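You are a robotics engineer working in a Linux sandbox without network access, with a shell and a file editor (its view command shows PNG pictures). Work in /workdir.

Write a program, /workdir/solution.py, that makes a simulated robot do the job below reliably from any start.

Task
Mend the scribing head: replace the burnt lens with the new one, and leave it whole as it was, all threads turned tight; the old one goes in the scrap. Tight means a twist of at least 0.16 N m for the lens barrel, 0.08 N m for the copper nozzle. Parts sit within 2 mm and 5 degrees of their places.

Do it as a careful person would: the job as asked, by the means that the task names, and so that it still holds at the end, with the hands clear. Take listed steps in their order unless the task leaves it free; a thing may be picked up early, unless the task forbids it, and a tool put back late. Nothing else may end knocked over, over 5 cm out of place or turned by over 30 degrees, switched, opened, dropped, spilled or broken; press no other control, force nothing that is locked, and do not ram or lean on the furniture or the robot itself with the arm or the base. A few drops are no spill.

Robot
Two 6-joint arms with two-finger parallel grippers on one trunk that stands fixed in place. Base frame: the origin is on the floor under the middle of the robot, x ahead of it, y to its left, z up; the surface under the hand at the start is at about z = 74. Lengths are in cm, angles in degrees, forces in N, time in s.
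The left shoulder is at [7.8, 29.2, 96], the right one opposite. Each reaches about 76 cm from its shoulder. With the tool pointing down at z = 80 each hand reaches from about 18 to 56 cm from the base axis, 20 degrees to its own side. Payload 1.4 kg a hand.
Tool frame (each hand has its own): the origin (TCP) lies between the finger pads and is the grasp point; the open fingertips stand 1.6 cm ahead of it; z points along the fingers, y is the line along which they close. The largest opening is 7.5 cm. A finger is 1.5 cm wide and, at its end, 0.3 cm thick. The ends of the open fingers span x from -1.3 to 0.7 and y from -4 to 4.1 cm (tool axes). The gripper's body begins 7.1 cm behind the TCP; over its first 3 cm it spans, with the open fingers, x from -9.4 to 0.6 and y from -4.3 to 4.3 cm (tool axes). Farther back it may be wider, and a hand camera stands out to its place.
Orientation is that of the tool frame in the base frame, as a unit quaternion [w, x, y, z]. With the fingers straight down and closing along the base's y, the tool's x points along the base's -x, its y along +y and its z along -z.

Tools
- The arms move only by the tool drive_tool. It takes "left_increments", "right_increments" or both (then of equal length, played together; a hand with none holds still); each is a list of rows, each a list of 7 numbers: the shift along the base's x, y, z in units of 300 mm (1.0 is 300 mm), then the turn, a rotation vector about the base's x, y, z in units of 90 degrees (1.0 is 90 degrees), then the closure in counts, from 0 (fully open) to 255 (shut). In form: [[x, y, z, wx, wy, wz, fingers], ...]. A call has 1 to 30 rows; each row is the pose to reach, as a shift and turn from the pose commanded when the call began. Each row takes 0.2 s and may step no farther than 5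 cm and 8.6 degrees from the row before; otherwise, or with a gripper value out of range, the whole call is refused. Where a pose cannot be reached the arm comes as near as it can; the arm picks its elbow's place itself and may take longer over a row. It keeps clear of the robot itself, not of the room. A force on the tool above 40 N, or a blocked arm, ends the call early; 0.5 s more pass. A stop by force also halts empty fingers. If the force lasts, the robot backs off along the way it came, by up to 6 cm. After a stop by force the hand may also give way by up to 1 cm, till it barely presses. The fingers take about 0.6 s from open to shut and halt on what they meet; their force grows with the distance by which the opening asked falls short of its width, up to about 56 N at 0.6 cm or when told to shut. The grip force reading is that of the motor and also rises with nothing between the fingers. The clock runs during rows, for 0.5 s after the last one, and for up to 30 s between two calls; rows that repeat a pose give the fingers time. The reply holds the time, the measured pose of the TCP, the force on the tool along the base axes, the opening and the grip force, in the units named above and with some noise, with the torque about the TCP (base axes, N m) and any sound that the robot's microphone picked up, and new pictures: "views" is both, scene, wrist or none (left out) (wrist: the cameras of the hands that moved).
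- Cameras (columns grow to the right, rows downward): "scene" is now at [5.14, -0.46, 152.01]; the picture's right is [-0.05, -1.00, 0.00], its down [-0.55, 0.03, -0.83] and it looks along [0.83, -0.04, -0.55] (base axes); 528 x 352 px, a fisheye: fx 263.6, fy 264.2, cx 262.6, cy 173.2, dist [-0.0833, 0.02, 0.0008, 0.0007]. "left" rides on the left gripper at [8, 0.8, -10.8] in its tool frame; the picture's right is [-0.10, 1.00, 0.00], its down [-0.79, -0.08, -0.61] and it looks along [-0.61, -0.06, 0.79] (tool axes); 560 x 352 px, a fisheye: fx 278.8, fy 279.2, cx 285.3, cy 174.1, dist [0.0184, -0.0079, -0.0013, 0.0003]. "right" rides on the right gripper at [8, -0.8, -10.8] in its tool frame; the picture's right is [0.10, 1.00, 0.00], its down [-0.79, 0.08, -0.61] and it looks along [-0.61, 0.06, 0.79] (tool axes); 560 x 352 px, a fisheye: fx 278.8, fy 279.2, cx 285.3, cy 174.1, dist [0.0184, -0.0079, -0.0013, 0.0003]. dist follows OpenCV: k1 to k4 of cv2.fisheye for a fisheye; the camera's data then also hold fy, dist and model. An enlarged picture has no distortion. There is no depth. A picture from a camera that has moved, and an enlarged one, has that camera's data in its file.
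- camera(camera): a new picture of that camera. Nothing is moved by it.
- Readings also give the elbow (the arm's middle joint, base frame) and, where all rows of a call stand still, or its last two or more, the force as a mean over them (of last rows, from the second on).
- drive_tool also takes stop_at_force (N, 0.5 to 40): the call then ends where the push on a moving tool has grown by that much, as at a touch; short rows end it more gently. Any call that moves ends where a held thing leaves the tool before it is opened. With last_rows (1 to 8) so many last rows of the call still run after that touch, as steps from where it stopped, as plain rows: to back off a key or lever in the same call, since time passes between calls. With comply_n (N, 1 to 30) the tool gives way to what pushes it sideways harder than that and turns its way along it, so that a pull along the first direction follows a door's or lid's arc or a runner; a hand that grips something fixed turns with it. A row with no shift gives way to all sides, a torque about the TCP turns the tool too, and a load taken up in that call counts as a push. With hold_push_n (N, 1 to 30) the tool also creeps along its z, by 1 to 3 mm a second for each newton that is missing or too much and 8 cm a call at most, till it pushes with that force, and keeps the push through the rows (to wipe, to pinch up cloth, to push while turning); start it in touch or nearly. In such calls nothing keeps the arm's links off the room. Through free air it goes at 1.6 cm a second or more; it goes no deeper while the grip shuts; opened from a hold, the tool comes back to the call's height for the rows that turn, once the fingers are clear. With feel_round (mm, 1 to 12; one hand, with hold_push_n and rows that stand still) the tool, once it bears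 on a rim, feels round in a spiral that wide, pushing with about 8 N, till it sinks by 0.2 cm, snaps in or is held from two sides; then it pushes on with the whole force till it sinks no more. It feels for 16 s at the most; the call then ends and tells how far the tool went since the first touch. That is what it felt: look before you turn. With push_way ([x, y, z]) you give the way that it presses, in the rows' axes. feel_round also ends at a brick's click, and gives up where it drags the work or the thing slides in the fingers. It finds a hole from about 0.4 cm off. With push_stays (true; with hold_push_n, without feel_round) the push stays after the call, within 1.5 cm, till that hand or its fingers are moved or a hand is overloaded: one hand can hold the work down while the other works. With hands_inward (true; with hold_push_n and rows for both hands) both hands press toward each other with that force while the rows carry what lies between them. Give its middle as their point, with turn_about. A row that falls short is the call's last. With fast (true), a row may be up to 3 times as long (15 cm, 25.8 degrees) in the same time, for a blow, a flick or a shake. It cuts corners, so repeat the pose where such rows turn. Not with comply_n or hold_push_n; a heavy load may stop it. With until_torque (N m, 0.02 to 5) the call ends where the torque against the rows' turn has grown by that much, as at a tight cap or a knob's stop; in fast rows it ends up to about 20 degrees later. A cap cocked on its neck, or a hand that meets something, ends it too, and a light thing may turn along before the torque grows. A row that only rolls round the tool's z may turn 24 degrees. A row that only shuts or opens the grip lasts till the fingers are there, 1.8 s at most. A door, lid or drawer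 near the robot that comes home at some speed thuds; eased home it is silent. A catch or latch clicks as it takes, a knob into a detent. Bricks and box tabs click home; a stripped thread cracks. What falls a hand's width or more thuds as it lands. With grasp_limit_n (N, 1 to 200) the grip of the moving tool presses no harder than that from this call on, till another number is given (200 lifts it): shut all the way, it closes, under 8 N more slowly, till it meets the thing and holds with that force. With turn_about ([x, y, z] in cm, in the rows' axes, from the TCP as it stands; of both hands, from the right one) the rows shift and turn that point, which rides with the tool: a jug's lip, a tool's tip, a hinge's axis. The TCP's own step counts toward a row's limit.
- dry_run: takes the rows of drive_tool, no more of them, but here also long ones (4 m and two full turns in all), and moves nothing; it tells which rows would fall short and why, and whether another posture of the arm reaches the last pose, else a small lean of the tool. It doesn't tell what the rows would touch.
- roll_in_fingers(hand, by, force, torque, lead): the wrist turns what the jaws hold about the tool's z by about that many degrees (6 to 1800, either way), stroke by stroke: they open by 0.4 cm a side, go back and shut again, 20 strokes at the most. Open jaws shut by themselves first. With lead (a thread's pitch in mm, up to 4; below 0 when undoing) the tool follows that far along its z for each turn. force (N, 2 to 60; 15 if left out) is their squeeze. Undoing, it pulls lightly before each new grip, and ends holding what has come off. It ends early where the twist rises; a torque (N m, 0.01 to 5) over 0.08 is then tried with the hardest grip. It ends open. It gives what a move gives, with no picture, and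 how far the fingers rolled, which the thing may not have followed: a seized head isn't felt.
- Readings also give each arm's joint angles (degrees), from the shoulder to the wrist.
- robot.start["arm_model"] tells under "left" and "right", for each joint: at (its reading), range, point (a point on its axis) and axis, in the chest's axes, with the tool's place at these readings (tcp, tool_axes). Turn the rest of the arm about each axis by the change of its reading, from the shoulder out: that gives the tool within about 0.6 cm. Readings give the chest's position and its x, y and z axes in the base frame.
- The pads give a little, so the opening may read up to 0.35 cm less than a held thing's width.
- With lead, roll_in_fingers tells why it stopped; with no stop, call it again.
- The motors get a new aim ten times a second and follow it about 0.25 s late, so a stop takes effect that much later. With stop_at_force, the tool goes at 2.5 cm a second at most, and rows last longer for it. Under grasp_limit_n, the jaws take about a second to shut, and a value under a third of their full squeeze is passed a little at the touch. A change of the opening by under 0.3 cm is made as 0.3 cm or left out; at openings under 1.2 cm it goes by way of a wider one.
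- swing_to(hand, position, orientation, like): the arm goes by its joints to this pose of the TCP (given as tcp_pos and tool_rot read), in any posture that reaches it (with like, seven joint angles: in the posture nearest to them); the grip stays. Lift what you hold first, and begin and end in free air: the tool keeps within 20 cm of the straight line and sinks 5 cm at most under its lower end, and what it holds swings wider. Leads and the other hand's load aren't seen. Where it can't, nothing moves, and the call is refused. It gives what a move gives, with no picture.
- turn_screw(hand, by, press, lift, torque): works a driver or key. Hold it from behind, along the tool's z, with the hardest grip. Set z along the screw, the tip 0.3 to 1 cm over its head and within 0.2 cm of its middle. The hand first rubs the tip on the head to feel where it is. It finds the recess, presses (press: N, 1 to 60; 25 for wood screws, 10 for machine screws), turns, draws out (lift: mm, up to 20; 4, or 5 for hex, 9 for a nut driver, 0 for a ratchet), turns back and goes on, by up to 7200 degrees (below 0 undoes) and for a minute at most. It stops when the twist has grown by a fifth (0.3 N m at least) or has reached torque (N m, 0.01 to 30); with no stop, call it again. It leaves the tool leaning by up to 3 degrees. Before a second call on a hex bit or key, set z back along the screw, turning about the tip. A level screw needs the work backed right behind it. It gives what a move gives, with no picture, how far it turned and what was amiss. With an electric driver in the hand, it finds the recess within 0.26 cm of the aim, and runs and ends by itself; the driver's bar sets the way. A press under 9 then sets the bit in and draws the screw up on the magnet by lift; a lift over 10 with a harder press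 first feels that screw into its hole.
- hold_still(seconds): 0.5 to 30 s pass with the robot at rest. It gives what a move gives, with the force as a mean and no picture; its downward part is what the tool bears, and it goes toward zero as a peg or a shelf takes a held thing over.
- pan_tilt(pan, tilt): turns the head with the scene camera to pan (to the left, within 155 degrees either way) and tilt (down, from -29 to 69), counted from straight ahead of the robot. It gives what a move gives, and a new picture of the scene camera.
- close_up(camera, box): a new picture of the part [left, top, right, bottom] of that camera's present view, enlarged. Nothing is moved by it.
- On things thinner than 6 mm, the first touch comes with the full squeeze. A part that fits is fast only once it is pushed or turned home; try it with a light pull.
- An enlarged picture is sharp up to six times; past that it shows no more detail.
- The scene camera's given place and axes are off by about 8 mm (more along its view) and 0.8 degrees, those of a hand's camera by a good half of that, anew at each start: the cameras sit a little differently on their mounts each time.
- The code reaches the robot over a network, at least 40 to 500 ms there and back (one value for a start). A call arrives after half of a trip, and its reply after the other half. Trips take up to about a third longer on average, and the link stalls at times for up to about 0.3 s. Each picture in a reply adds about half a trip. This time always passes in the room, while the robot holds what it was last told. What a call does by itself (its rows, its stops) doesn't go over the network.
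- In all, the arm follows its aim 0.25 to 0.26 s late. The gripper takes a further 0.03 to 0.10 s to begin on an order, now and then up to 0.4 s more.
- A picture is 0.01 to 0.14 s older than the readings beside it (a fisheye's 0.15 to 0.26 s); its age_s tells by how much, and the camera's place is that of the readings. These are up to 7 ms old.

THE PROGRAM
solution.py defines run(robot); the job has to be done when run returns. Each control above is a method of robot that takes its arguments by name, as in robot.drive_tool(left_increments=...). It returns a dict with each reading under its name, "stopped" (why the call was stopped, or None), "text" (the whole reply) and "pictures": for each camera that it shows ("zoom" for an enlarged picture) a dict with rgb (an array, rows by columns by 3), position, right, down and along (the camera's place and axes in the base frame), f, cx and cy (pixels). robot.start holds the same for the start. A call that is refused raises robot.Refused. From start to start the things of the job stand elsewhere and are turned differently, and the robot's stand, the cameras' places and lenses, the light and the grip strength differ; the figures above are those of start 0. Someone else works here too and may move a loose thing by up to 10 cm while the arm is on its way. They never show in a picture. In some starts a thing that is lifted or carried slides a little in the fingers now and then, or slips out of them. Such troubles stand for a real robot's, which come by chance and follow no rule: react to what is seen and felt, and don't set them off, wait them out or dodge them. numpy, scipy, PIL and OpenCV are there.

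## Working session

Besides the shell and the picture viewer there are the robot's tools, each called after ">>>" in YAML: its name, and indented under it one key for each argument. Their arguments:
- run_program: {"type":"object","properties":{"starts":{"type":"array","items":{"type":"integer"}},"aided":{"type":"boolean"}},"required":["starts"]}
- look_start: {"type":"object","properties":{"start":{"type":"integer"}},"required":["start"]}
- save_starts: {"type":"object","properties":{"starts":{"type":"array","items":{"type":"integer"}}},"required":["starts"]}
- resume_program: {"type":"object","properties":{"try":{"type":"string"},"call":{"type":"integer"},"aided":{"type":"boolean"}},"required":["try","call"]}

Start 0 reads:
clock: 0.0
left_tcp_pos: [27.97, 18.16, 101.19]
left_tool_rot: [0.0, 0.002, 1.0, -0.003]
left_contact_force: [0.8, -0.2, 0.0]
left_moment: [-0.01, -0.02, -0.03]
left_opening: 7.51
left_grip_force: 0.1
left_joint angles: [24.0, 3.9, 0.0, 93.3, 82.7, 89.7, 23.9]
left_elbow: [9.5, 28.4, 122.28]
right_tcp_pos: [26.65, -6.06, 101.21]
right_tool_rot: [0.0, -0.001, 1.0, 0.003]
right_contact_force: [-1.0, -0.3, 0.2]
right_moment: [0.0, -0.02, 0.01]
right_opening: 7.51
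right_grip_force: 0.0
right_joint angles: [43.6, 16.9, 0.0, 77.8, 85.1, 89.8, 43.5]
right_elbow: [13.01, -23.3, 121.3]
chest position: [0.0, 0.01, 96.0]
chest axes: [[1.0, 0.0, 0.0], [0.0, 1.0, 0.0], [0.0, 0.0, 1.0]]
head pan, tilt: [-2.7, 33.7]
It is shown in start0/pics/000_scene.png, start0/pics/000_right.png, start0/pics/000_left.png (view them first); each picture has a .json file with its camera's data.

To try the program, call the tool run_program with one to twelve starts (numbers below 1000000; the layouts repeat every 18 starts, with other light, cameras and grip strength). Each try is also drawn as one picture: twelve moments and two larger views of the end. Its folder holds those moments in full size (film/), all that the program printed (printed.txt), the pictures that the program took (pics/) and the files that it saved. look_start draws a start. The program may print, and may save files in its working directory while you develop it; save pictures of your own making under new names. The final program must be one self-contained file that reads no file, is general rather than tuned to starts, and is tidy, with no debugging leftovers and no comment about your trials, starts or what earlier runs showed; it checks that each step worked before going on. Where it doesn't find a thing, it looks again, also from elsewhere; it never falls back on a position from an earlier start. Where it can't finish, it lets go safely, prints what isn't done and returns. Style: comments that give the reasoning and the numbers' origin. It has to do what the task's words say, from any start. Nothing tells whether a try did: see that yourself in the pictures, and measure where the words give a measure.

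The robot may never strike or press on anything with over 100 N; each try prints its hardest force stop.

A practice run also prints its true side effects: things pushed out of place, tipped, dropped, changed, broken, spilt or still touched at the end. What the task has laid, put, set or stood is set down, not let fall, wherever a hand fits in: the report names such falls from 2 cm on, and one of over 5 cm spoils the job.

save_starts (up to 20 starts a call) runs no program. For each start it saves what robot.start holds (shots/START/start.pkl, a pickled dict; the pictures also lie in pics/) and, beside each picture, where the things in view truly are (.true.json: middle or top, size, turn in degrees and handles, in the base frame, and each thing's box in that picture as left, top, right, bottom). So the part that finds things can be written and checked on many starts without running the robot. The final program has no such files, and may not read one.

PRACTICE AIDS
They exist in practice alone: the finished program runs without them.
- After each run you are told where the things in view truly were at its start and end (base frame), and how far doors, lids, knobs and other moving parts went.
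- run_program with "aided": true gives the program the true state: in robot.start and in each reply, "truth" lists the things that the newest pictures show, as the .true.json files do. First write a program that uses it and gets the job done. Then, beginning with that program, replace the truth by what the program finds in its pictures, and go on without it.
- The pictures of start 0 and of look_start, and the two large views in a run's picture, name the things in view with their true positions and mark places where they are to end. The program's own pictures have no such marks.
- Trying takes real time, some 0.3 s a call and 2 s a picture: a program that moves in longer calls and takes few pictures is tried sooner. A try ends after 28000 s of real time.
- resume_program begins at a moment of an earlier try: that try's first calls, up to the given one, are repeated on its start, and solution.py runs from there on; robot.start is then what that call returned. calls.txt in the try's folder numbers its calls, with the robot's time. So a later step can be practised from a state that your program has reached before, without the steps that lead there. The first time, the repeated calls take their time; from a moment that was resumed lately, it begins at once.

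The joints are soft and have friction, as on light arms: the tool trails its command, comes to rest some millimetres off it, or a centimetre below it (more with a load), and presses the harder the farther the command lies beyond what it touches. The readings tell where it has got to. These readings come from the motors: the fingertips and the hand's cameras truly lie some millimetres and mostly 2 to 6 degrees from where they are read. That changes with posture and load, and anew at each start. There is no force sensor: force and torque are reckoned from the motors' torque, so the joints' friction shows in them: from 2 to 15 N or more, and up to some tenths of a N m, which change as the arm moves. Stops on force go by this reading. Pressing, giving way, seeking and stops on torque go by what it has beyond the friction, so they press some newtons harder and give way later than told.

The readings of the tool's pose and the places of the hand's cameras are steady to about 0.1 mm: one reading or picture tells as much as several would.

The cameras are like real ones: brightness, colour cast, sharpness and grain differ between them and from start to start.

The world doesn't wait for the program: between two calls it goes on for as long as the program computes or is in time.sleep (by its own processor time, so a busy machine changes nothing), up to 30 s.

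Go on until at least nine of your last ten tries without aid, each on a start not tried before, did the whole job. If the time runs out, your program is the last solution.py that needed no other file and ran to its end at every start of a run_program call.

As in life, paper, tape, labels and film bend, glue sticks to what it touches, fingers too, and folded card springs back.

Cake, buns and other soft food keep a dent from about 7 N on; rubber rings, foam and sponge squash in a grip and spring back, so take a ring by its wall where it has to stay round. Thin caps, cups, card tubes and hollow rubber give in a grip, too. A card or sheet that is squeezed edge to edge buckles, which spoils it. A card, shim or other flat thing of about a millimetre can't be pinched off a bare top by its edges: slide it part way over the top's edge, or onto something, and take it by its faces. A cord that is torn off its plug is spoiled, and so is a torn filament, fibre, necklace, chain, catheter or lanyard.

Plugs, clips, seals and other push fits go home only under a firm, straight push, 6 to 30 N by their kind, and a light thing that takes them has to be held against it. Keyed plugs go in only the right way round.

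```bash
cd /workdir; ls -laR . | head -50; cat start0/pics/*.json; nproc; free -g; python3 -c "import numpy, scipy, cv2, PIL; print(numpy.__version__, scipy.__version__, cv2.__version__, PIL.__version__)"
```

```text
.:
total 16
drwxr-xr-x  4 agent agent 4096 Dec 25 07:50 .
drwxr-xr-x 22 root  root  4096 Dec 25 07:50 ..
drwxr-xr-x  2 agent agent 4096 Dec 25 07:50 pics
drwxr-xr-x  3 agent agent 4096 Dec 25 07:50 start0

./pics:
total 8
drwxr-xr-x 2 agent agent 4096 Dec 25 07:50 .
drwxr-xr-x 4 agent agent 4096 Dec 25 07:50 ..

./start0:
total 12
drwxr-xr-x 3 agent agent 4096 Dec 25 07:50 .
drwxr-xr-x 4 agent agent 4096 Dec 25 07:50 ..
drwxr-xr-x 2 agent agent 4096 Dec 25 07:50 pics

./start0/pics:
total 760
drwxr-xr-x 2 agent agent   4096 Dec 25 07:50 .
drwxr-xr-x 3 agent agent   4096 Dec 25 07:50 ..
-rw-r--r-- 1 agent agent    274 Jan  1  1970 000_left.json
-rw-r--r-- 1 agent agent 276497 Jan  1  1970 000_left.png
-rw-r--r-- 1 agent agent    269 Jan  1  1970 000_right.json
-rw-r--r-- 1 agent agent 237515 Jan  1  1970 000_right.png
-rw-r--r-- 1 agent agent    268 Jan  1  1970 000_scene.json
-rw-r--r-- 1 agent agent 240071 Jan  1  1970 000_scene.png
{"position": [19.86, 19.03, 112.02], "right": [0.0996, 0.9951, -0.007], "down": [0.7867, -0.0744, 0.6128], "along": [0.6092, -0.0665, -0.7903], "f": 278.8, "cx": 285.3, "cy": 174.1, "fy": 279.2, "dist": [0.0184, -0.0079, -0.0013, 0.0003], "model": "fisheye", "age_s": 0.208}{"position": [18.62, -6.95, 112.01], "right": [-0.0997, 0.995, 0.0033], "down": [0.7864, 0.0768, 0.613], "along": [0.6097, 0.0636, -0.79], "f": 278.8, "cx": 285.3, "cy": 174.1, "fy": 279.2, "dist": [0.0184, -0.0079, -0.0013, 0.0003], "model": "fisheye", "age_s": 0.207}{"position": [5.14, -0.46, 152.01], "right": [-0.047, -0.9989, 0.0], "down": [-0.5541, 0.0261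, -0.832], "along": [0.8311, -0.0391, -0.5547], "f": 263.6, "cx": 262.6, "cy": 173.2, "fy": 264.2, "dist": [-0.0833, 0.02, 0.0008, 0.0007], "model": "fisheye", "age_s": 0.232}2
               total        used        free      shared  buff/cache   available
Mem:               3           0           3           0           0           3
Swap:              0           0           0
2.3.5 1.16.1 4.12.0 12.3.0
```

View /workdir/start0/pics/000_scene.png

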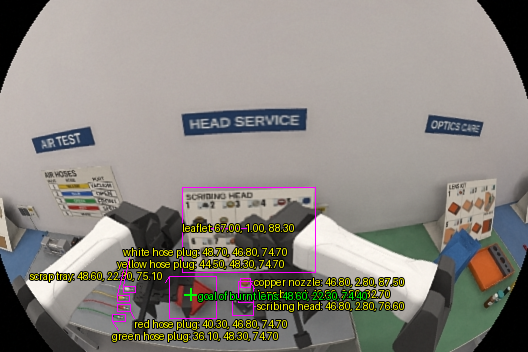

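View /workdir/start0/pics/000_right.png

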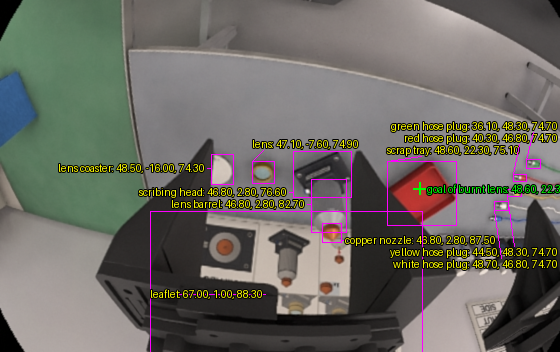

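View /workdir/start0/pics/000_left.png

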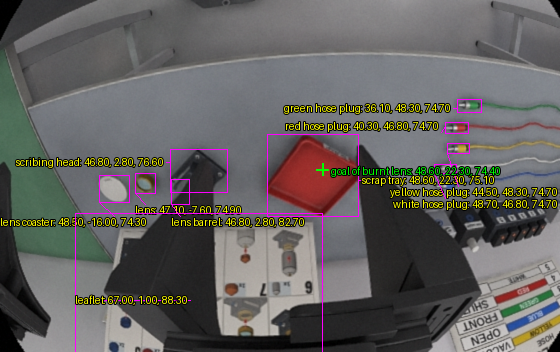

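>>> save_starts:
  starts: [0,1,2,3,4,5,6,7,8,9,10,11,12,13,14,15,16,17]

```text
shots/0: start.pkl, pics/000_scene.true.json, pics/000_right.true.json, pics/000_left.true.json
shots/1: start.pkl, pics/000_scene.true.json, pics/000_right.true.json, pics/000_left.true.json
shots/2: start.pkl, pics/000_scene.true.json, pics/000_right.true.json, pics/000_left.true.json
shots/3: start.pkl, pics/000_scene.true.json, pics/000_right.true.json, pics/000_left.true.json
shots/4: start.pkl, pics/000_scene.true.json, pics/000_right.true.json, pics/000_left.true.json
shots/5: start.pkl, pics/000_scene.true.json, pics/000_right.true.json, pics/000_left.true.json
shots/6: start.pkl, pics/000_scene.true.json, pics/000_right.true.json, pics/000_left.true.json
shots/7: start.pkl, pics/000_scene.true.json, pics/000_right.true.json, pics/000_left.true.json
shots/8: start.pkl, pics/000_scene.true.json, pics/000_right.true.json, pics/000_left.true.json
shots/9: start.pkl, pics/000_scene.true.json, pics/000_right.true.json, pics/000_left.true.json
shots/10: start.pkl, pics/000_scene.true.json, pics/000_right.true.json, pics/000_left.true.json
shots/11: start.pkl, pics/000_scene.true.json, pics/000_right.true.json, pics/000_left.true.json
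shots/12: start.pkl, pics/000_scene.true.json, pics/000_right.true.json, pics/000_left.true.json
shots/13: start.pkl, pics/000_scene.true.json, pics/000_right.true.json, pics/000_left.true.json
shots/14: start.pkl, pics/000_scene.true.json, pics/000_right.true.json, pics/000_left.true.json
shots/15: start.pkl, pics/000_scene.true.json, pics/000_right.true.json, pics/000_left.true.json
shots/16: start.pkl, pics/000_scene.true.json, pics/000_right.true.json, pics/000_left.true.json
shots/17: start.pkl, pics/000_scene.true.json, pics/000_right.true.json, pics/000_left.true.json
```

```bash
cd /workdir; ls -R shots/0; cat shots/0/pics/000_right.true.json; echo; cat shots/0/pics/000_scene.true.json; python3 -c "
import pickle
s=pickle.load(open('shots/0/start.pkl','rb'))
for k,v in s.items():
    if k=='pictures':
        for c,p in v.items():
            print(c,{a:(b if a!='rgb' else b.shape) for a,b in p.items()})
    else: print(k,':',v)
"
```

```text
shots/0:
pics
start.pkl

shots/0/pics:
000_left.json
000_left.png
000_left.true.json
000_right.json
000_right.png
000_right.true.json
000_scene.json
000_scene.png
000_scene.true.json
{"time_s": 0.0, "things": [{"name": "scribing head", "centre": [46.8, 2.8, 76.6], "size": [8.4, 6.4, 5.2], "yaw": -51.0, "tilt": 0, "foot_top_z": [74.0, 79.2], "box": [293, 151, 351, 197]}, {"name": "lens", "centre": [47.1, -7.6, 74.9], "size": [3.5, 3.5, 1.8], "yaw": -57.0, "tilt": 0, "foot_top_z": [74.0, 75.8], "box": [252, 161, 274, 183]}, {"name": "lens barrel", "centre": [46.8, 2.8, 82.7], "size": [4.7, 4.7, 8.9], "yaw": -51.0, "tilt": 0, "foot_top_z": [78.3, 87.1], "box": [311, 179, 346, 232]}, {"name": "copper nozzle", "centre": [46.8, 2.8, 87.5], "size": [2.5, 2.4, 2.0], "yaw": -51.0, "tilt": 0, "foot_top_z": [86.5, 88.5], "box": [322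, 223, 341, 242]}, {"name": "scrap", "top": [48.6, 22.3, 74.4], "size": [11.2, 11.2], "yaw": 54.0}, {"name": "scrap tray", "centre": [48.6, 22.3, 75.1], "size": [12.0, 12.0, 2.2], "yaw": -126.0, "tilt": 0, "foot_top_z": [74.0, 76.2], "box": [387, 161, 456, 225]}, {"name": "lens coaster", "centre": [48.5, -16.0, 74.3], "size": [6.4, 6.4, 0.6], "yaw": -90.0, "tilt": 0, "foot_top_z": [74.0, 74.6], "box": [211, 154, 233, 184]}, {"name": "red hose plug", "centre": [40.3, 46.8, 74.7], "size": [1.4, 1.4, 4.5], "yaw": -180.0, "tilt": 90, "foot_top_z": [73.9, 75.5], "box": [513, 174, 526, 181]}, {"name": "green hose plug", "centre": [36.1, 48.3, 74.7], "size": [1.4, 1.4, 4.5], "yaw": -180.0, "tilt": 90, "foot_top_z": [73.9, 75.5], "box": [526, 159, 540, 168]}, {"name": "leaflet", "centre": [67.0, 1.0, 88.3], "size": [42.0, 14.5, 28.7], "yaw": -90.0, "tilt": 0, "foot_top_z": [74.0, 102.7], "box": [150, 211, 422, 376]}, {"name": "yellow hose plug", "centre": [44.5, 48.3, 74.7], "size": [1.4, 1.4, 4.5], "yaw": -180.0, "tilt": 90, "foot_top_z": [73.9, 75.5], "box": [507, 189, 521, 196]}, {"name": "white hose plug", "centre": [48.7, 46.8, 74.7], "size": [1.4, 1.4, 4.5], "yaw": -180.0, "tilt": 90, "foot_top_z": [73.9, 75.5], "box": [494, 201, 508, 210]}]}
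{"time_s": 0.0, "things": [{"name": "scribing head", "centre": [46.8, 2.8, 76.6], "size": [8.4, 6.4, 5.2], "yaw": -51.0, "tilt": 0, "foot_top_z": [74.0, 79.2], "box": [232, 294, 253, 315]}, {"name": "lens", "centre": [47.1, -7.6, 74.9], "size": [3.5, 3.5, 1.8], "yaw": -57.0, "tilt": 0, "foot_top_z": [74.0, 75.8]}, {"name": "lens barrel", "centre": [46.8, 2.8, 82.7], "size": [4.7, 4.7, 8.9], "yaw": -51.0, "tilt": 0, "foot_top_z": [78.3, 87.1], "box": [238, 281, 253, 302]}, {"name": "copper nozzle", "centre": [46.8, 2.8, 87.5], "size": [2.5, 2.4, 2.0], "yaw": -51.0, "tilt": 0, "foot_top_z": [86.5, 88.5], "box": [240, 278, 250, 287]}, {"name": "scrap", "top": [48.6, 22.3, 74.4], "size": [11.2, 11.2], "yaw": 54.0}, {"name": "scrap tray", "centre": [48.6, 22.3, 75.1], "size": [12.0, 12.0, 2.2], "yaw": -126.0, "tilt": 0, "foot_top_z": [74.0, 76.2], "box": [169, 276, 216, 318]}, {"name": "lens coaster", "centre": [48.5, -16.0, 74.3], "size": [6.4, 6.4, 0.6], "yaw": -90.0, "tilt": 0, "foot_top_z": [74.0, 74.6]}, {"name": "red hose plug", "centre": [40.3, 46.8, 74.7], "size": [1.4, 1.4, 4.5], "yaw": -180.0, "tilt": 90, "foot_top_z": [73.9, 75.5], "box": [117, 304, 130, 311]}, {"name": "green hose plug", "centre": [36.1, 48.3, 74.7], "size": [1.4, 1.4, 4.5], "yaw": -180.0, "tilt": 90, "foot_top_z": [73.9, 75.5], "box": [112, 314, 125, 321]}, {"name": "leaflet", "centre": [67.0, 1.0, 88.3], "size": [42.0, 14.5, 28.7], "yaw": -90.0, "tilt": 0, "foot_top_z": [74.0, 102.7], "box": [182, 187, 315, 272]}, {"name": "yellow hose plug", "centre": [44.5, 48.3, 74.7], "size": [1.4, 1.4, 4.5], "yaw": -180.0, "tilt": 90, "foot_top_z": [73.9, 75.5], "box": [117, 295, 129, 301]}, {"name": "white hose plug", "centre": [48.7, 46.8, 74.7], "size": [1.4, 1.4, 4.5], "yaw": -180.0, "tilt": 90, "foot_top_z":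 [73.9, 75.5], "box": [123, 286, 135, 292]}]}stopped : None
text : clock: 0.0
left_tcp_pos: [27.97, 18.16, 101.19]
left_tool_rot: [0.0, 0.002, 1.0, -0.003]
left_contact_force: [0.8, -0.2, 0.0]
left_moment: [-0.01, -0.02, -0.03]
left_opening: 7.51
left_grip_force: 0.1
left_joint angles: [24.0, 3.9, 0.0, 93.3, 82.7, 89.7, 23.9]
left_elbow: [9.5, 28.4, 122.28]
right_tcp_pos: [26.65, -6.06, 101.21]
right_tool_rot: [0.0, -0.001, 1.0, 0.003]
right_contact_force: [-1.0, -0.3, 0.2]
right_moment: [0.0, -0.02, 0.01]
right_opening: 7.51
right_grip_force: 0.0
right_joint angles: [43.6, 16.9, 0.0, 77.8, 85.1, 89.8, 43.5]
right_elbow: [13.01, -23.3, 121.3]
chest position: [0.0, 0.01, 96.0]
chest axes: [[1.0, 0.0, 0.0], [0.0, 1.0, 0.0], [0.0, 0.0, 1.0]]
head pan, tilt: [-2.7, 33.7]
clock : 0.0
left_tcp_pos : [27.97, 18.16, 101.19]
left_tool_rot : [0.0, 0.002, 1.0, -0.003]
left_contact_force : [0.8, -0.2, 0.0]
left_moment : [-0.01, -0.02, -0.03]
left_opening : 7.51
left_grip_force : 0.1
left_joint angles : [24.0, 3.9, 0.0, 93.3, 82.7, 89.7, 23.9]
left_elbow : [9.5, 28.4, 122.28]
right_tcp_pos : [26.65, -6.06, 101.21]
right_tool_rot : [0.0, -0.001, 1.0, 0.003]
right_contact_force : [-1.0, -0.3, 0.2]
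right_moment : [0.0, -0.02, 0.01]
right_opening : 7.51
right_grip_force : 0.0
right_joint angles : [43.6, 16.9, 0.0, 77.8, 85.1, 89.8, 43.5]
right_elbow : [13.01, -23.3, 121.3]
chest position : [0.0, 0.01, 96.0]
chest axes : [[1.0, 0.0, 0.0], [0.0, 1.0, 0.0], [0.0, 0.0, 1.0]]
head pan, tilt : [-2.7, 33.7]
scene {'position': array([  5.14,  -0.46, 152.01]), 'right': array([-0.047 , -0.9989,  0.    ]), 'down': array([-0.5541,  0.0261, -0.832 ]), 'along': array([ 0.8311, -0.0391, -0.5547]), 'f': 263.6, 'cx': 262.6, 'cy': 173.2, 'fy': 264.2, 'dist': array([-0.0833,  0.02  ,  0.0008,  0.0007]), 'model': 'fisheye', 'age_s': 0.232, 'rgb': (352, 528, 3)}
right {'position': array([ 18.62,  -6.95, 112.01]), 'right': array([-0.0997,  0.995 ,  0.0033]), 'down': array([0.7864, 0.0768, 0.613 ]), 'along': array([ 0.6097,  0.0636, -0.79  ]), 'f': 278.8, 'cx': 285.3, 'cy': 174.1, 'fy': 279.2, 'dist': array([ 0.0184, -0.0079, -0.0013,  0.0003]), 'model': 'fisheye', 'age_s': 0.207, 'rgb': (352, 560, 3)}
left {'position': array([ 19.86,  19.03, 112.02]), 'right': array([ 0.0996,  0.9951, -0.007 ]), 'down': array([ 0.7867, -0.0744,  0.6128]), 'along': array([ 0.6092, -0.0665, -0.7903]), 'f': 278.8, 'cx': 285.3, 'cy': 174.1, 'fy': 279.2, 'dist': array([ 0.0184, -0.0079, -0.0013,  0.0003]), 'model': 'fisheye', 'age_s': 0.208, 'rgb': (352, 560, 3)}
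arm_model : {'left': {'at': [24.04, 3.92, 0.0, 93.26, 82.72, 89.69, 23.88], 'range': [[-148.0, 173.0], [-88.0, 118.0], [0.0, 0.0], [2.0, 175.0], [-88.0, 88.0], [2.0, 178.0], [-118.0, 118.0]], 'point': [[6.0, 30.0, -4.09], [7.83, 29.18, 0.0], [7.83, 29.18, 0.0], [9.47, 28.45, 26.34], [32.36, 18.24, 29.23], [35.98, 16.63, 21.84], [32.37, 18.22, 18.3]], 'axis': [[0.0, 0.0, -1.0], [0.4073, 0.9133, 0.0], [0.0, 0.0, 0.0], [0.4073, 0.9133, 0.0], [0.4073, 0.9133, 0.0], [0.9133, -0.4073, 0.0018], [0.0006, 0.0056, 1.0]], 'slides': [False, False, False, False, False, False, False], 'tcp': [27.96, 18.16, 5.2], 'tool_axes': [[-1.0, 0.0027, 0.0005], [0.0027, 1.0, -0.0056], [-0.0006, -0.0056, -1.0]]}, 'right': {'at': [43.63, 16.91, 0.0, 77.75, 85.15, 89.8, 43.54], 'range': [[-148.0, 173.0], [-88.0, 118.0], [0.0, 0.0], [2.0, 175.0], [-88.0, 88.0], [2.0, 178.0], [-118.0, 118.0]], 'point': [[6.0, -30.0, -4.09], [7.45, -28.62, 0.0], [7.45, -28.62, 0.0], [13.0, -23.32, 25.26], [31.03, -6.13, 29.24], [33.91, -3.39, 21.86], [31.05, -6.1, 18.31]], 'axis': [[0.0, 0.0, 1.0], [-0.69, 0.7238, 0.0], [0.0, 0.0, 0.0], [-0.69, 0.7238, 0.0], [-0.69, 0.7238, 0.0], [-0.7238, -0.69, -0.0032], [-0.0001, 0.0048, -1.0]], 'slides': [False, False, False, False, False, False, False], 'tcp': [26.65, -6.05, 5.22], 'tool_axes': [[-1.0, -0.0016, 0.0001], [-0.0016, 1.0, 0.0048], [-0.0001, 0.0048, -1.0]]}}
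```

```bash
cd /workdir; python3 -c "
import json,pickle
for i in range(18):
    d={}
    for c in ['scene','right','left']:
        for t in json.load(open(f'shots/{i}/pics/000_{c}.true.json'))['things']:
            d[t['name']]=t
    s=pickle.load(open(f'shots/{i}/start.pkl','rb'))
    print(i,s['left_tcp_pos'],s['right_tcp_pos'],s['chest position'],s['head pan, tilt'], s['pictures']['scene']['position'])
    for k,t in d.items():
        if 'plug' in k or k=='scrap': continue
        print('    ',k,t.get('centre'),t.get('size'),t.get('yaw'),t.get('foot_top_z'))
"
cat > solution.py <<'EOF'
import numpy as np
from PIL import Image
def run(robot):
    rows=[[0,0.1*i/3*2,0,0,0,0,0] for i in range(1,11)]
    rr=[[0,-0.1*i/3*3,0,0,0,0,0] for i in range(1,11)]
    r=robot.drive_tool(left_increments=rows,right_increments=rr,views='none')
    print(r['text'])
    r=robot.pan_tilt(pan=0,tilt=50)
    print(r['text'])
    r=robot.close_up(camera='scene',box=[180,110,350,230])
    print(r['text'], {k:v for k,v in r['pictures']['zoom'].items() if k!='rgb'}, r['pictures']['zoom']['rgb'].shape)
    r=robot.close_up(camera='scene',box=[190,110,270,170])
    r=robot.close_up(camera='scene',box=[255,110,335,170])
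    r=robot.close_up(camera='scene',box=[190,150,270,210])
    r=robot.close_up(camera='scene',box=[255,150,335,210])
    r=robot.close_up(camera='scene',box=[215,195,305,255])
EOF
```

```text
0 [27.97, 18.16, 101.19] [26.65, -6.06, 101.21] [0.0, 0.01, 96.0] [-2.7, 33.7] [  5.14  -0.46 152.01]
     scribing head [46.8, 2.8, 76.6] [8.4, 6.4, 5.2] -51.0 [74.0, 79.2]
     lens [47.1, -7.6, 74.9] [3.5, 3.5, 1.8] -57.0 [74.0, 75.8]
     lens barrel [46.8, 2.8, 82.7] [4.7, 4.7, 8.9] -51.0 [78.3, 87.1]
     copper nozzle [46.8, 2.8, 87.5] [2.5, 2.4, 2.0] -51.0 [86.5, 88.5]
     scrap tray [48.6, 22.3, 75.1] [12.0, 12.0, 2.2] -126.0 [74.0, 76.2]
     lens coaster [48.5, -16.0, 74.3] [6.4, 6.4, 0.6] -90.0 [74.0, 74.6]
     leaflet [67.0, 1.0, 88.3] [42.0, 14.5, 28.7] -90.0 [74.0, 102.7]
1 [25.49, 10.09, 101.18] [28.07, -18.05, 101.21] [0.0, 0.01, 96.0] [-36.5, 64.0] [  0.75  -3.96 147.57]
     scribing head [33.2, -6.2, 76.6] [8.4, 6.4, 5.2] -47.0 [74.0, 79.2]
     lens [50.5, -28.8, 74.9] [3.5, 3.5, 1.8] 18.0 [74.0, 75.8]
     lens barrel [33.2, -6.2, 82.7] [4.7, 4.7, 8.9] -47.0 [78.3, 87.1]
     copper nozzle [33.2, -6.2, 87.5] [2.5, 2.4, 2.0] -47.0 [86.5, 88.5]
     scrap tray [40.7, 15.5, 75.1] [12.0, 12.0, 2.2] -84.0 [74.0, 76.2]
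     lens coaster [43.5, -21.0, 74.3] [6.4, 6.4, 0.6] -90.0 [74.0, 74.6]
     leaflet [61.4, -0.3, 88.3] [42.0, 14.5, 28.7] -88.0 [74.0, 102.7]
2 [30.76, 29.91, 101.2] [29.85, -25.73, 101.21] [-0.01, -0.02, 96.01] [-15.4, 68.8] [  1.15  -1.59 147.04]
     scribing head [40.4, -15.5, 76.6] [8.4, 6.4, 5.2] -141.0 [74.0, 79.2]
     lens [36.5, -33.1, 74.9] [3.5, 3.5, 1.8] 148.0 [74.0, 75.8]
     lens barrel [40.4, -15.5, 82.7] [4.7, 4.7, 8.9] -141.0 [78.3, 87.1]
     copper nozzle [40.4, -15.5, 87.5] [2.5, 2.4, 2.0] -141.0 [86.5, 88.5]
     lens coaster [43.5, -26.0, 74.3] [6.4, 6.4, 0.6] -90.0 [74.0, 74.6]
     leaflet [60.5, -12.2, 88.3] [42.0, 14.5, 28.7] -94.0 [74.0, 102.7]
     scrap tray [42.3, 2.1, 75.1] [12.0, 12.0, 2.2] -72.0 [74.0, 76.2]
3 [26.56, 6.47, 101.22] [29.14, -16.43, 101.2] [0.0, -0.01, 95.99] [-22.5, 58.7] [  2.2   -2.81 148.21]
     scribing head [47.1, -8.3, 76.6] [8.4, 6.4, 5.2] -146.0 [74.0, 79.2]
     lens [52.9, -21.8, 74.9] [3.5, 3.5, 1.8] 159.0 [74.0, 75.8]
     lens barrel [47.1, -8.3, 82.7] [4.7, 4.7, 8.9] -146.0 [78.3, 87.1]
     copper nozzle [47.1, -8.3, 87.5] [2.5, 2.4, 2.0] -146.0 [86.5, 88.5]
     scrap tray [45.8, 7.3, 75.1] [12.0, 12.0, 2.2] -64.0 [74.0, 76.2]
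     lens coaster [48.5, -31.0, 74.3] [6.4, 6.4, 0.6] -90.0 [74.0, 74.6]
     leaflet [66.3, -14.3, 88.3] [42.0, 14.5, 28.7] -91.0 [74.0, 102.7]
4 [30.71, 29.93, 101.2] [25.92, -29.73, 101.19] [-0.01, 0.0, 96.01] [-28.3, 51.3] [  2.66  -3.9  149.23]
     scribing head [26.5, -18.7, 76.6] [8.4, 6.4, 5.2] -86.0 [74.0, 79.2]
     lens [42.3, -16.5, 74.9] [3.5, 3.5, 1.8] -119.0 [74.0, 75.8]
     lens barrel [26.5, -18.7, 82.7] [4.7, 4.7, 8.9] -86.0 [78.3, 87.1]
     copper nozzle [26.5, -18.7, 87.5] [2.5, 2.4, 2.0] -86.0 [86.5, 88.5]
     lens coaster [38.5, -26.0, 74.3] [6.4, 6.4, 0.6] -90.0 [74.0, 74.6]
     scrap tray [34.1, 7.9, 75.1] [12.0, 12.0, 2.2] -95.0 [74.0, 76.2]
     leaflet [55.8, -13.0, 88.3] [42.0, 14.5, 28.7] -91.0 [74.0, 102.7]
5 [29.25, 38.18, 101.21] [39.89, -30.09, 88.42] [0.0, -0.01, 95.99] [35.5, 51.3] [  2.11   4.79 149.23]
     scribing head [29.6, 8.6, 76.6] [8.4, 6.4, 5.2] -17.0 [74.0, 79.2]
     lens [32.1, 23.0, 74.9] [3.5, 3.5, 1.8] -17.0 [74.0, 75.8]
     lens barrel [29.6, 8.6, 82.7] [4.7, 4.7, 8.9] -17.0 [78.3, 87.1]
     copper nozzle [29.6, 8.6, 87.5] [2.5, 2.4, 2.0] -17.0 [86.5, 88.5]
     scrap tray [22.0, 39.6, 75.1] [12.0, 12.0, 2.2] -49.0 [74.0, 76.2]
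     leaflet [51.5, 27.9, 88.3] [42.0, 14.5, 28.7] -45.0 [74.0, 102.7]
     lens coaster [45.6, 8.8, 74.3] [6.4, 6.4, 0.6] -45.0 [74.0, 74.6]
6 [32.49, 22.62, 101.2] [26.64, -6.27, 101.19] [0.01, 0.01, 96.0] [38.7, 42.3] [  2.51   5.7  150.58]
     scribing head [47.6, 3.4, 76.6] [8.4, 6.4, 5.2] -56.0 [74.0, 79.2]
     lens [53.4, 13.4, 74.9] [3.5, 3.5, 1.8] -118.0 [74.0, 75.8]
     lens barrel [47.6, 3.4, 82.7] [4.7, 4.7, 8.9] -56.0 [78.3, 87.1]
     copper nozzle [47.6, 3.4, 87.5] [2.5, 2.4, 2.0] -56.0 [86.5, 88.5]
     scrap tray [36.5, 22.0, 75.1] [12.0, 12.0, 2.2] -61.0 [74.0, 76.2]
     leaflet [59.2, 35.5, 88.3] [42.0, 14.5, 28.7] -45.0 [74.0, 102.7]
     lens coaster [59.8, 8.8, 74.3] [6.4, 6.4, 0.6] -45.0 [74.0, 74.6]
7 [31.32, 24.01, 101.23] [39.92, -30.04, 88.42] [-0.02, 0.0, 96.0] [19.9, 68.8] [  1.02   2.03 147.05]
     scribing head [38.3, 9.0, 76.6] [8.4, 6.4, 5.2] -123.0 [74.0, 79.2]
     lens [35.9, 22.1, 74.9] [3.5, 3.5, 1.8] -139.0 [74.0, 75.8]
     lens barrel [38.3, 9.0, 82.7] [4.7, 4.7, 8.9] -123.0 [78.3, 87.1]
     copper nozzle [38.3, 9.0, 87.5] [2.5, 2.4, 2.0] -123.0 [86.5, 88.5]
     leaflet [46.3, 33.0, 88.3] [42.0, 14.5, 28.7] -44.0 [74.0, 102.7]
     scrap tray [23.3, 31.5, 75.1] [12.0, 12.0, 2.2] -65.0 [74.0, 76.2]
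     lens coaster [49.1, 5.3, 74.3] [6.4, 6.4, 0.6] -45.0 [74.0, 74.6]
8 [26.5, 6.66, 101.21] [28.85, -16.78, 101.22] [0.0, 0.02, 95.99] [-33.2, 66.7] [  0.65  -3.44 147.27]
     scribing head [48.2, -7.2, 76.6] [8.4, 6.4, 5.2] -90.0 [74.0, 79.2]
     lens [61.4, -13.5, 74.9] [3.5, 3.5, 1.8] -154.0 [74.0, 75.8]
     lens barrel [48.2, -7.2, 82.7] [4.7, 4.7, 8.9] -90.0 [78.3, 87.1]
     copper nozzle [48.2, -7.2, 87.5] [2.5, 2.4, 2.0] -90.0 [86.5, 88.5]
     scrap tray [56.3, 9.1, 75.1] [12.0, 12.0, 2.2] -97.0 [74.0, 76.2]
     lens coaster [58.5, -31.0, 74.3] [6.4, 6.4, 0.6] -90.0 [74.0, 74.6]
9 [26.66, 5.91, 101.23] [28.92, -16.8, 101.19] [-0.02, 0.01, 96.02] [34.8, 52.3] [  2.07   4.64 149.08]
     scribing head [48.9, -9.5, 76.6] [8.4, 6.4, 5.2] -61.0 [74.0, 79.2]
     lens [68.4, -8.0, 74.9] [3.5, 3.5, 1.8] 19.0 [74.0, 75.8]
     lens barrel [48.9, -9.5, 82.7] [4.7, 4.7, 8.9] -61.0 [78.3, 87.1]
     copper nozzle [48.9, -9.5, 87.5] [2.5, 2.4, 2.0] -61.0 [86.5, 88.5]
     scrap tray [39.1, 5.8, 75.1] [12.0, 12.0, 2.2] -76.0 [74.0, 76.2]
10 [26.07, 7.99, 101.23] [30.88, -12.85, 101.23] [-0.0, -0.01, 96.01] [-34.2, 63.1] [  1.    -3.81 147.67]
     scribing head [36.2, -5.1, 76.6] [8.4, 6.4, 5.2] -114.0 [74.0, 79.2]
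     lens [23.3, -7.0, 74.9] [3.5, 3.5, 1.8] 128.0 [74.0, 75.8]
     lens barrel [36.2, -5.1, 82.7] [4.7, 4.7, 8.9] -114.0 [78.3, 87.1]
     copper nozzle [36.2, -5.1, 87.5] [2.5, 2.4, 2.0] -114.0 [86.5, 88.5]
     lens coaster [38.5, -16.0, 74.3] [6.4, 6.4, 0.6] -90.0 [74.0, 74.6]
     scrap tray [37.0, 13.3, 75.1] [12.0, 12.0, 2.2] -106.0 [74.0, 76.2]
     leaflet [54.4, -5.1, 88.3] [42.0, 14.5, 28.7] -88.0 [74.0, 102.7]
11 [30.78, 30.06, 101.22] [33.18, -30.31, 101.22] [0.01, -0.01, 95.99] [-4.3, 65.9] [  1.77  -0.48 147.36]
     scribing head [40.3, -14.6, 76.6] [8.4, 6.4, 5.2] -162.0 [74.0, 79.2]
     lens [40.3, -40.8, 74.9] [3.5, 3.5, 1.8] 4.0 [74.0, 75.8]
     lens barrel [40.3, -14.6, 82.7] [4.7, 4.7, 8.9] -162.0 [78.3, 87.1]
     copper nozzle [40.3, -14.6, 87.5] [2.5, 2.4, 2.0] -162.0 [86.5, 88.5]
     lens coaster [38.5, -36.0, 74.3] [6.4, 6.4, 0.6] -90.0 [74.0, 74.6]
     leaflet [56.5, -14.3, 88.3] [42.0, 14.5, 28.7] -89.0 [74.0, 102.7]
     scrap tray [36.3, 4.5, 75.1] [12.0, 12.0, 2.2] -95.0 [74.0, 76.2]
12 [26.24, 7.86, 101.2] [28.9, -16.73, 101.19] [-0.01, 0.0, 96.0] [-20.5, 39.9] [  4.12  -3.25 150.98]
     scribing head [45.1, -10.0, 76.6] [8.4, 6.4, 5.2] -49.0 [74.0, 79.2]
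     lens [53.4, 10.2, 74.9] [3.5, 3.5, 1.8] 139.0 [74.0, 75.8]
     lens barrel [45.1, -10.0, 82.7] [4.7, 4.7, 8.9] -49.0 [78.3, 87.1]
     copper nozzle [45.1, -10.0, 87.5] [2.5, 2.4, 2.0] -49.0 [86.5, 88.5]
     scrap tray [41.2, 12.0, 75.1] [12.0, 12.0, 2.2] -85.0 [74.0, 76.2]
     lens coaster [48.5, -21.0, 74.3] [6.4, 6.4, 0.6] -90.0 [74.0, 74.6]
     leaflet [65.9, -0.8, 88.3] [42.0, 14.5, 28.7] -91.0 [74.0, 102.7]
13 [31.74, 23.6, 101.22] [27.86, -2.13, 101.14] [-0.01, -0.01, 96.01] [35.8, 68.8] [  0.24   3.49 147.04]
     scribing head [38.0, 7.0, 76.6] [8.4, 6.4, 5.2] -39.0 [74.0, 79.2]
     lens [24.9, 1.4, 74.9] [3.5, 3.5, 1.8] -162.0 [74.0, 75.8]
     lens barrel [38.0, 7.0, 82.7] [4.7, 4.7, 8.9] -39.0 [78.3, 87.1]
     copper nozzle [38.0, 7.0, 87.5] [2.5, 2.4, 2.0] -39.0 [86.5, 88.5]
     scrap tray [39.4, 24.2, 75.1] [12.0, 12.0, 2.2] -95.0 [74.0, 76.2]
     lens coaster [38.5, -16.0, 74.3] [6.4, 6.4, 0.6] -90.0 [74.0, 74.6]
     leaflet [56.2, -0.8, 88.3] [42.0, 14.5, 28.7] -92.0 [74.0, 102.7]
14 [30.75, 29.94, 101.21] [27.16, -28.7, 101.2] [-0.0, -0.0, 96.01] [-25.6, 53.9] [  2.56  -3.42 148.85]
     scribing head [36.8, -19.8, 76.6] [8.4, 6.4, 5.2] -87.0 [74.0, 79.2]
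     lens [48.7, -11.0, 74.9] [3.5, 3.5, 1.8] 36.0 [74.0, 75.8]
     lens barrel [36.8, -19.8, 82.7] [4.7, 4.7, 8.9] -87.0 [78.3, 87.1]
     copper nozzle [36.8, -19.8, 87.5] [2.5, 2.4, 2.0] -87.0 [86.5, 88.5]
     lens coaster [43.5, -31.0, 74.3] [6.4, 6.4, 0.6] -90.0 [74.0, 74.6]
     scrap tray [38.3, 7.7, 75.1] [12.0, 12.0, 2.2] -93.0 [74.0, 76.2]
     leaflet [61.1, -15.1, 88.3] [42.0, 14.5, 28.7] -89.0 [74.0, 102.7]
15 [25.81, 9.11, 101.2] [29.34, -15.86, 101.21] [-0.01, -0.0, 96.0] [9.8, 50.4] [  3.61   1.42 149.34]
     scribing head [43.0, -10.2, 76.6] [8.4, 6.4, 5.2] -94.0 [74.0, 79.2]
     lens [51.0, -4.2, 74.9] [3.5, 3.5, 1.8] 161.0 [74.0, 75.8]
     lens barrel [43.0, -10.2, 82.7] [4.7, 4.7, 8.9] -94.0 [78.3, 87.1]
     copper nozzle [43.0, -10.2, 87.5] [2.5, 2.4, 2.0] -94.0 [86.5, 88.5]
     scrap tray [49.7, 13.8, 75.1] [12.0, 12.0, 2.2] -89.0 [74.0, 76.2]
     lens coaster [53.5, -26.0, 74.3] [6.4, 6.4, 0.6] -90.0 [74.0, 74.6]
16 [30.74, 30.06, 101.22] [32.24, -22.72, 101.22] [-0.01, 0.01, 96.0] [14.3, 68.8] [  1.19   1.47 147.04]
     scribing head [31.0, -11.5, 76.6] [8.4, 6.4, 5.2] -19.0 [74.0, 79.2]
     lens [30.7, -22.6, 74.9] [3.5, 3.5, 1.8] -145.0 [74.0, 75.8]
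     lens barrel [31.0, -11.5, 82.7] [4.7, 4.7, 8.9] -19.0 [78.3, 87.1]
     copper nozzle [31.0, -11.5, 87.5] [2.5, 2.4, 2.0] -19.0 [86.5, 88.5]
     lens coaster [38.5, -21.0, 74.3] [6.4, 6.4, 0.6] -90.0 [74.0, 74.6]
     scrap tray [32.3, 6.4, 75.1] [12.0, 12.0, 2.2] 37.0 [74.0, 76.2]
     leaflet [55.0, 0.6, 88.3] [42.0, 14.5, 28.7] -89.0 [74.0, 102.7]
17 [27.22, 2.73, 101.16] [29.9, -25.75, 101.18] [-0.0, -0.0, 96.01] [-34.8, 68.8] [  0.31  -3.41 147.04]
     scribing head [40.4, -20.9, 76.6] [8.4, 6.4, 5.2] -79.0 [74.0, 79.2]
     lens [47.5, -5.4, 74.9] [3.5, 3.5, 1.8] -73.0 [74.0, 75.8]
     lens barrel [40.4, -20.9, 82.7] [4.7, 4.7, 8.9] -79.0 [78.3, 87.1]
     copper nozzle [40.4, -20.9, 87.5] [2.5, 2.4, 2.0] -79.0 [86.5, 88.5]
     scrap tray [41.4, 6.1, 75.1] [12.0, 12.0, 2.2] -73.0 [74.0, 76.2]
     lens coaster [48.5, -31.0, 74.3] [6.4, 6.4, 0.6] -90.0 [74.0, 74.6]
     leaflet [66.2, -9.1, 88.3] [42.0, 14.5, 28.7] -92.0 [74.0, 102.7]
```

>>> run_program:
  starts: [0]
  aided: true

```text
start 0: the program ran to its end; ended at 5 s after 8 calls; force stops 0; side effects: none; picture: runs/002_start0/film.png
truly, at the start (base frame, cm): scribing head middle [46.8, 2.8, 76.6], turned -51.0 degrees; lens middle [47.1, -7.6, 74.9], turned -57.0 degrees; lens barrel middle [46.8, 2.8, 82.7], turned -51.0 degrees; copper nozzle middle [46.8, 2.8, 87.5], turned -51.0 degrees; scrap top [48.6, 22.3, 74.4], turned 54.0 degrees; scrap tray middle [48.6, 22.3, 75.1], turned -126.0 degrees; lens coaster middle [48.5, -16.0, 74.3], turned -90.0 degrees; red hose plug middle [40.3, 46.8, 74.7], turned -180.0 degrees; green hose plug middle [36.1, 48.3, 74.7], turned -180.0 degrees; leaflet middle [67.0, 1.0, 88.3], turned -90.0 degrees; yellow hose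 plug middle [44.5, 48.3, 74.7], turned -180.0 degrees; white hose plug middle [48.7, 46.8, 74.7], turned -180.0 degrees
truly, at the end (base frame, cm): scribing head middle [46.8, 2.8, 76.6], turned -51.0 degrees; lens middle [47.1, -7.6, 74.9], turned -57.0 degrees; lens barrel middle [46.8, 2.8, 82.7], turned -51.0 degrees; copper nozzle middle [46.8, 2.8, 87.5], turned -51.0 degrees; scrap top [48.6, 22.3, 74.4], turned 54.0 degrees; green hose plug middle [36.1, 48.3, 74.7], turned -180.0 degrees; red hose plug middle [40.3, 46.8, 74.7], turned -180.0 degrees; yellow hose plug middle [44.5, 48.3, 74.7], turned -180.0 degrees; white hose plug middle [48.7, 46.8, 74.7], turned -180.0 degrees; scrap tray middle [48.6, 22.3, 75.1], turned -126.0 degrees; blue hose plug middle [52.9, 48.3, 74.7], turned -180.0 degrees; lens coaster middle [48.5, -16.0, 74.3], turned -90.0 degrees
clock: 2.6
left_tcp_pos: [27.89, 38.31, 101.24]
left_tool_rot: [-0.001, 0.0, 1.0, 0.001]
left_contact_force: [-3.4, -0.7, -1.8]
left_moment: [0.05, 0.0, 0.02]
left_opening: 7.51
left_grip_force: 0.1
left_joint angles: [-17.5, 1.2, 0.0, 96.0, 82.8, 90.1, -17.5]
left_elbow: [8.41, 30.79, 122.4]
right_tcp_pos: [26.37, -36.29, 101.22]
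right_tool_rot: [0.0, 0.001, 1.0, -0.002]
right_contact_force: [-1.5, 0.3, 0.6]
right_moment: [-0.04, 0.01, -0.05]
right_opening: 7.51
right_grip_force: 0.1
right_joint angles: [-14.1, -3.3, 0.0, 100.4, 82.8, 90.2, -14.1]
right_elbow: [6.51, -30.11, 122.4]
left joints allow a turn about the tool's z of: [100.0, -140.0]
right joints allow a turn about the tool's z of: [140.0, -110.0]
chest position: [0.0, 0.01, 96.0]
chest axes: [[1.0, 0.0, 0.0], [0.0, 1.0, 0.0], [0.0, 0.0, 1.0]]
head pan, tilt: [-2.7, 33.7]
clock: 4.0
left_tcp_pos: [27.91, 38.3, 101.24]
left_tool_rot: [-0.001, 0.0, 1.0, 0.001]
left_contact_force: [-2.3, -0.2, -1.1]
left_moment: [0.05, 0.04, 0.04]
left_opening: 7.51
left_grip_force: 0.0
left_joint angles: [-17.4, 1.2, 0.0, 96.0, 82.8, 90.1, -17.4]
left_elbow: [8.41, 30.79, 122.4]
right_tcp_pos: [26.36, -36.29, 101.23]
right_tool_rot: [0.0, 0.001, 1.0, -0.002]
right_contact_force: [-0.8, -0.3, -0.2]
right_moment: [-0.04, 0.01, 0.01]
right_opening: 7.51
right_grip_force: 0.2
right_joint angles: [-14.1, -3.3, 0.0, 100.4, 82.8, 90.2, -14.0]
right_elbow: [6.51, -30.11, 122.4]
chest position: [0.0, 0.01, 96.0]
chest axes: [[1.0, 0.0, 0.0], [0.0, 1.0, 0.0], [0.0, 0.0, 1.0]]
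head pan, tilt: [0.0, 50.0]
2.89 times; it has an f, cx and cy of its own {'position': array([  3.78,   0.  , 149.41]), 'right': array([ 6.e-04, -1.e+00,  0.e+00]), 'down': array([-7.662e-01, -5.000e-04, -6.426e-01]), 'along': array([ 6.426e-01,  4.000e-04, -7.662e-01]), 'f': 762.8, 'cx': 255.7, 'cy': 274.2, 'age_s': 0.235} (528, 528, 3)
```

```bash
cd /workdir; ls -R runs/002_start0; cat runs/002_start0/calls.txt; cd runs/002_start0/pics; python3 -c "
from PIL import Image
import glob
fs=sorted(glob.glob('*zoom*.png'))
print(fs)
ims=[Image.open(f) for f in fs]
W=Image.new('RGB',(528*3,528*2))
for i,im in enumerate(ims): W.paste(im,((i%3)*528,(i//3)*528))
W.save('/workdir/pics/m.png')
"
```

```text
runs/002_start0:
calls.txt
film
film.png
pics
printed.txt
solution.py

runs/002_start0/film:
00_0s.png
01_0s.png
02_0s.png
03_4s.png
04_4s.png
05_4s.png
06_4s.png
07_4s.png
08_4s.png
09_5s.png
10_5s.png
11_5s.png

runs/002_start0/pics:
000_left.json
000_left.png
000_right.json
000_right.png
000_scene.json
000_scene.png
002_scene.json
002_scene.png
003_zoom.json
003_zoom.png
004_zoom.json
004_zoom.png
005_zoom.json
005_zoom.png
006_zoom.json
006_zoom.png
007_zoom.json
007_zoom.png
008_zoom.json
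008_zoom.png
1 2.6 s drive_tool
2 4.0 s pan_tilt
3 4.2 s close_up
4 4.4 s close_up
5 4.6 s close_up
6 4.8 s close_up
7 5.0 s close_up
8 5.2 s close_up
['003_zoom.png', '004_zoom.png', '005_zoom.png', '006_zoom.png', '007_zoom.png', '008_zoom.png']
```

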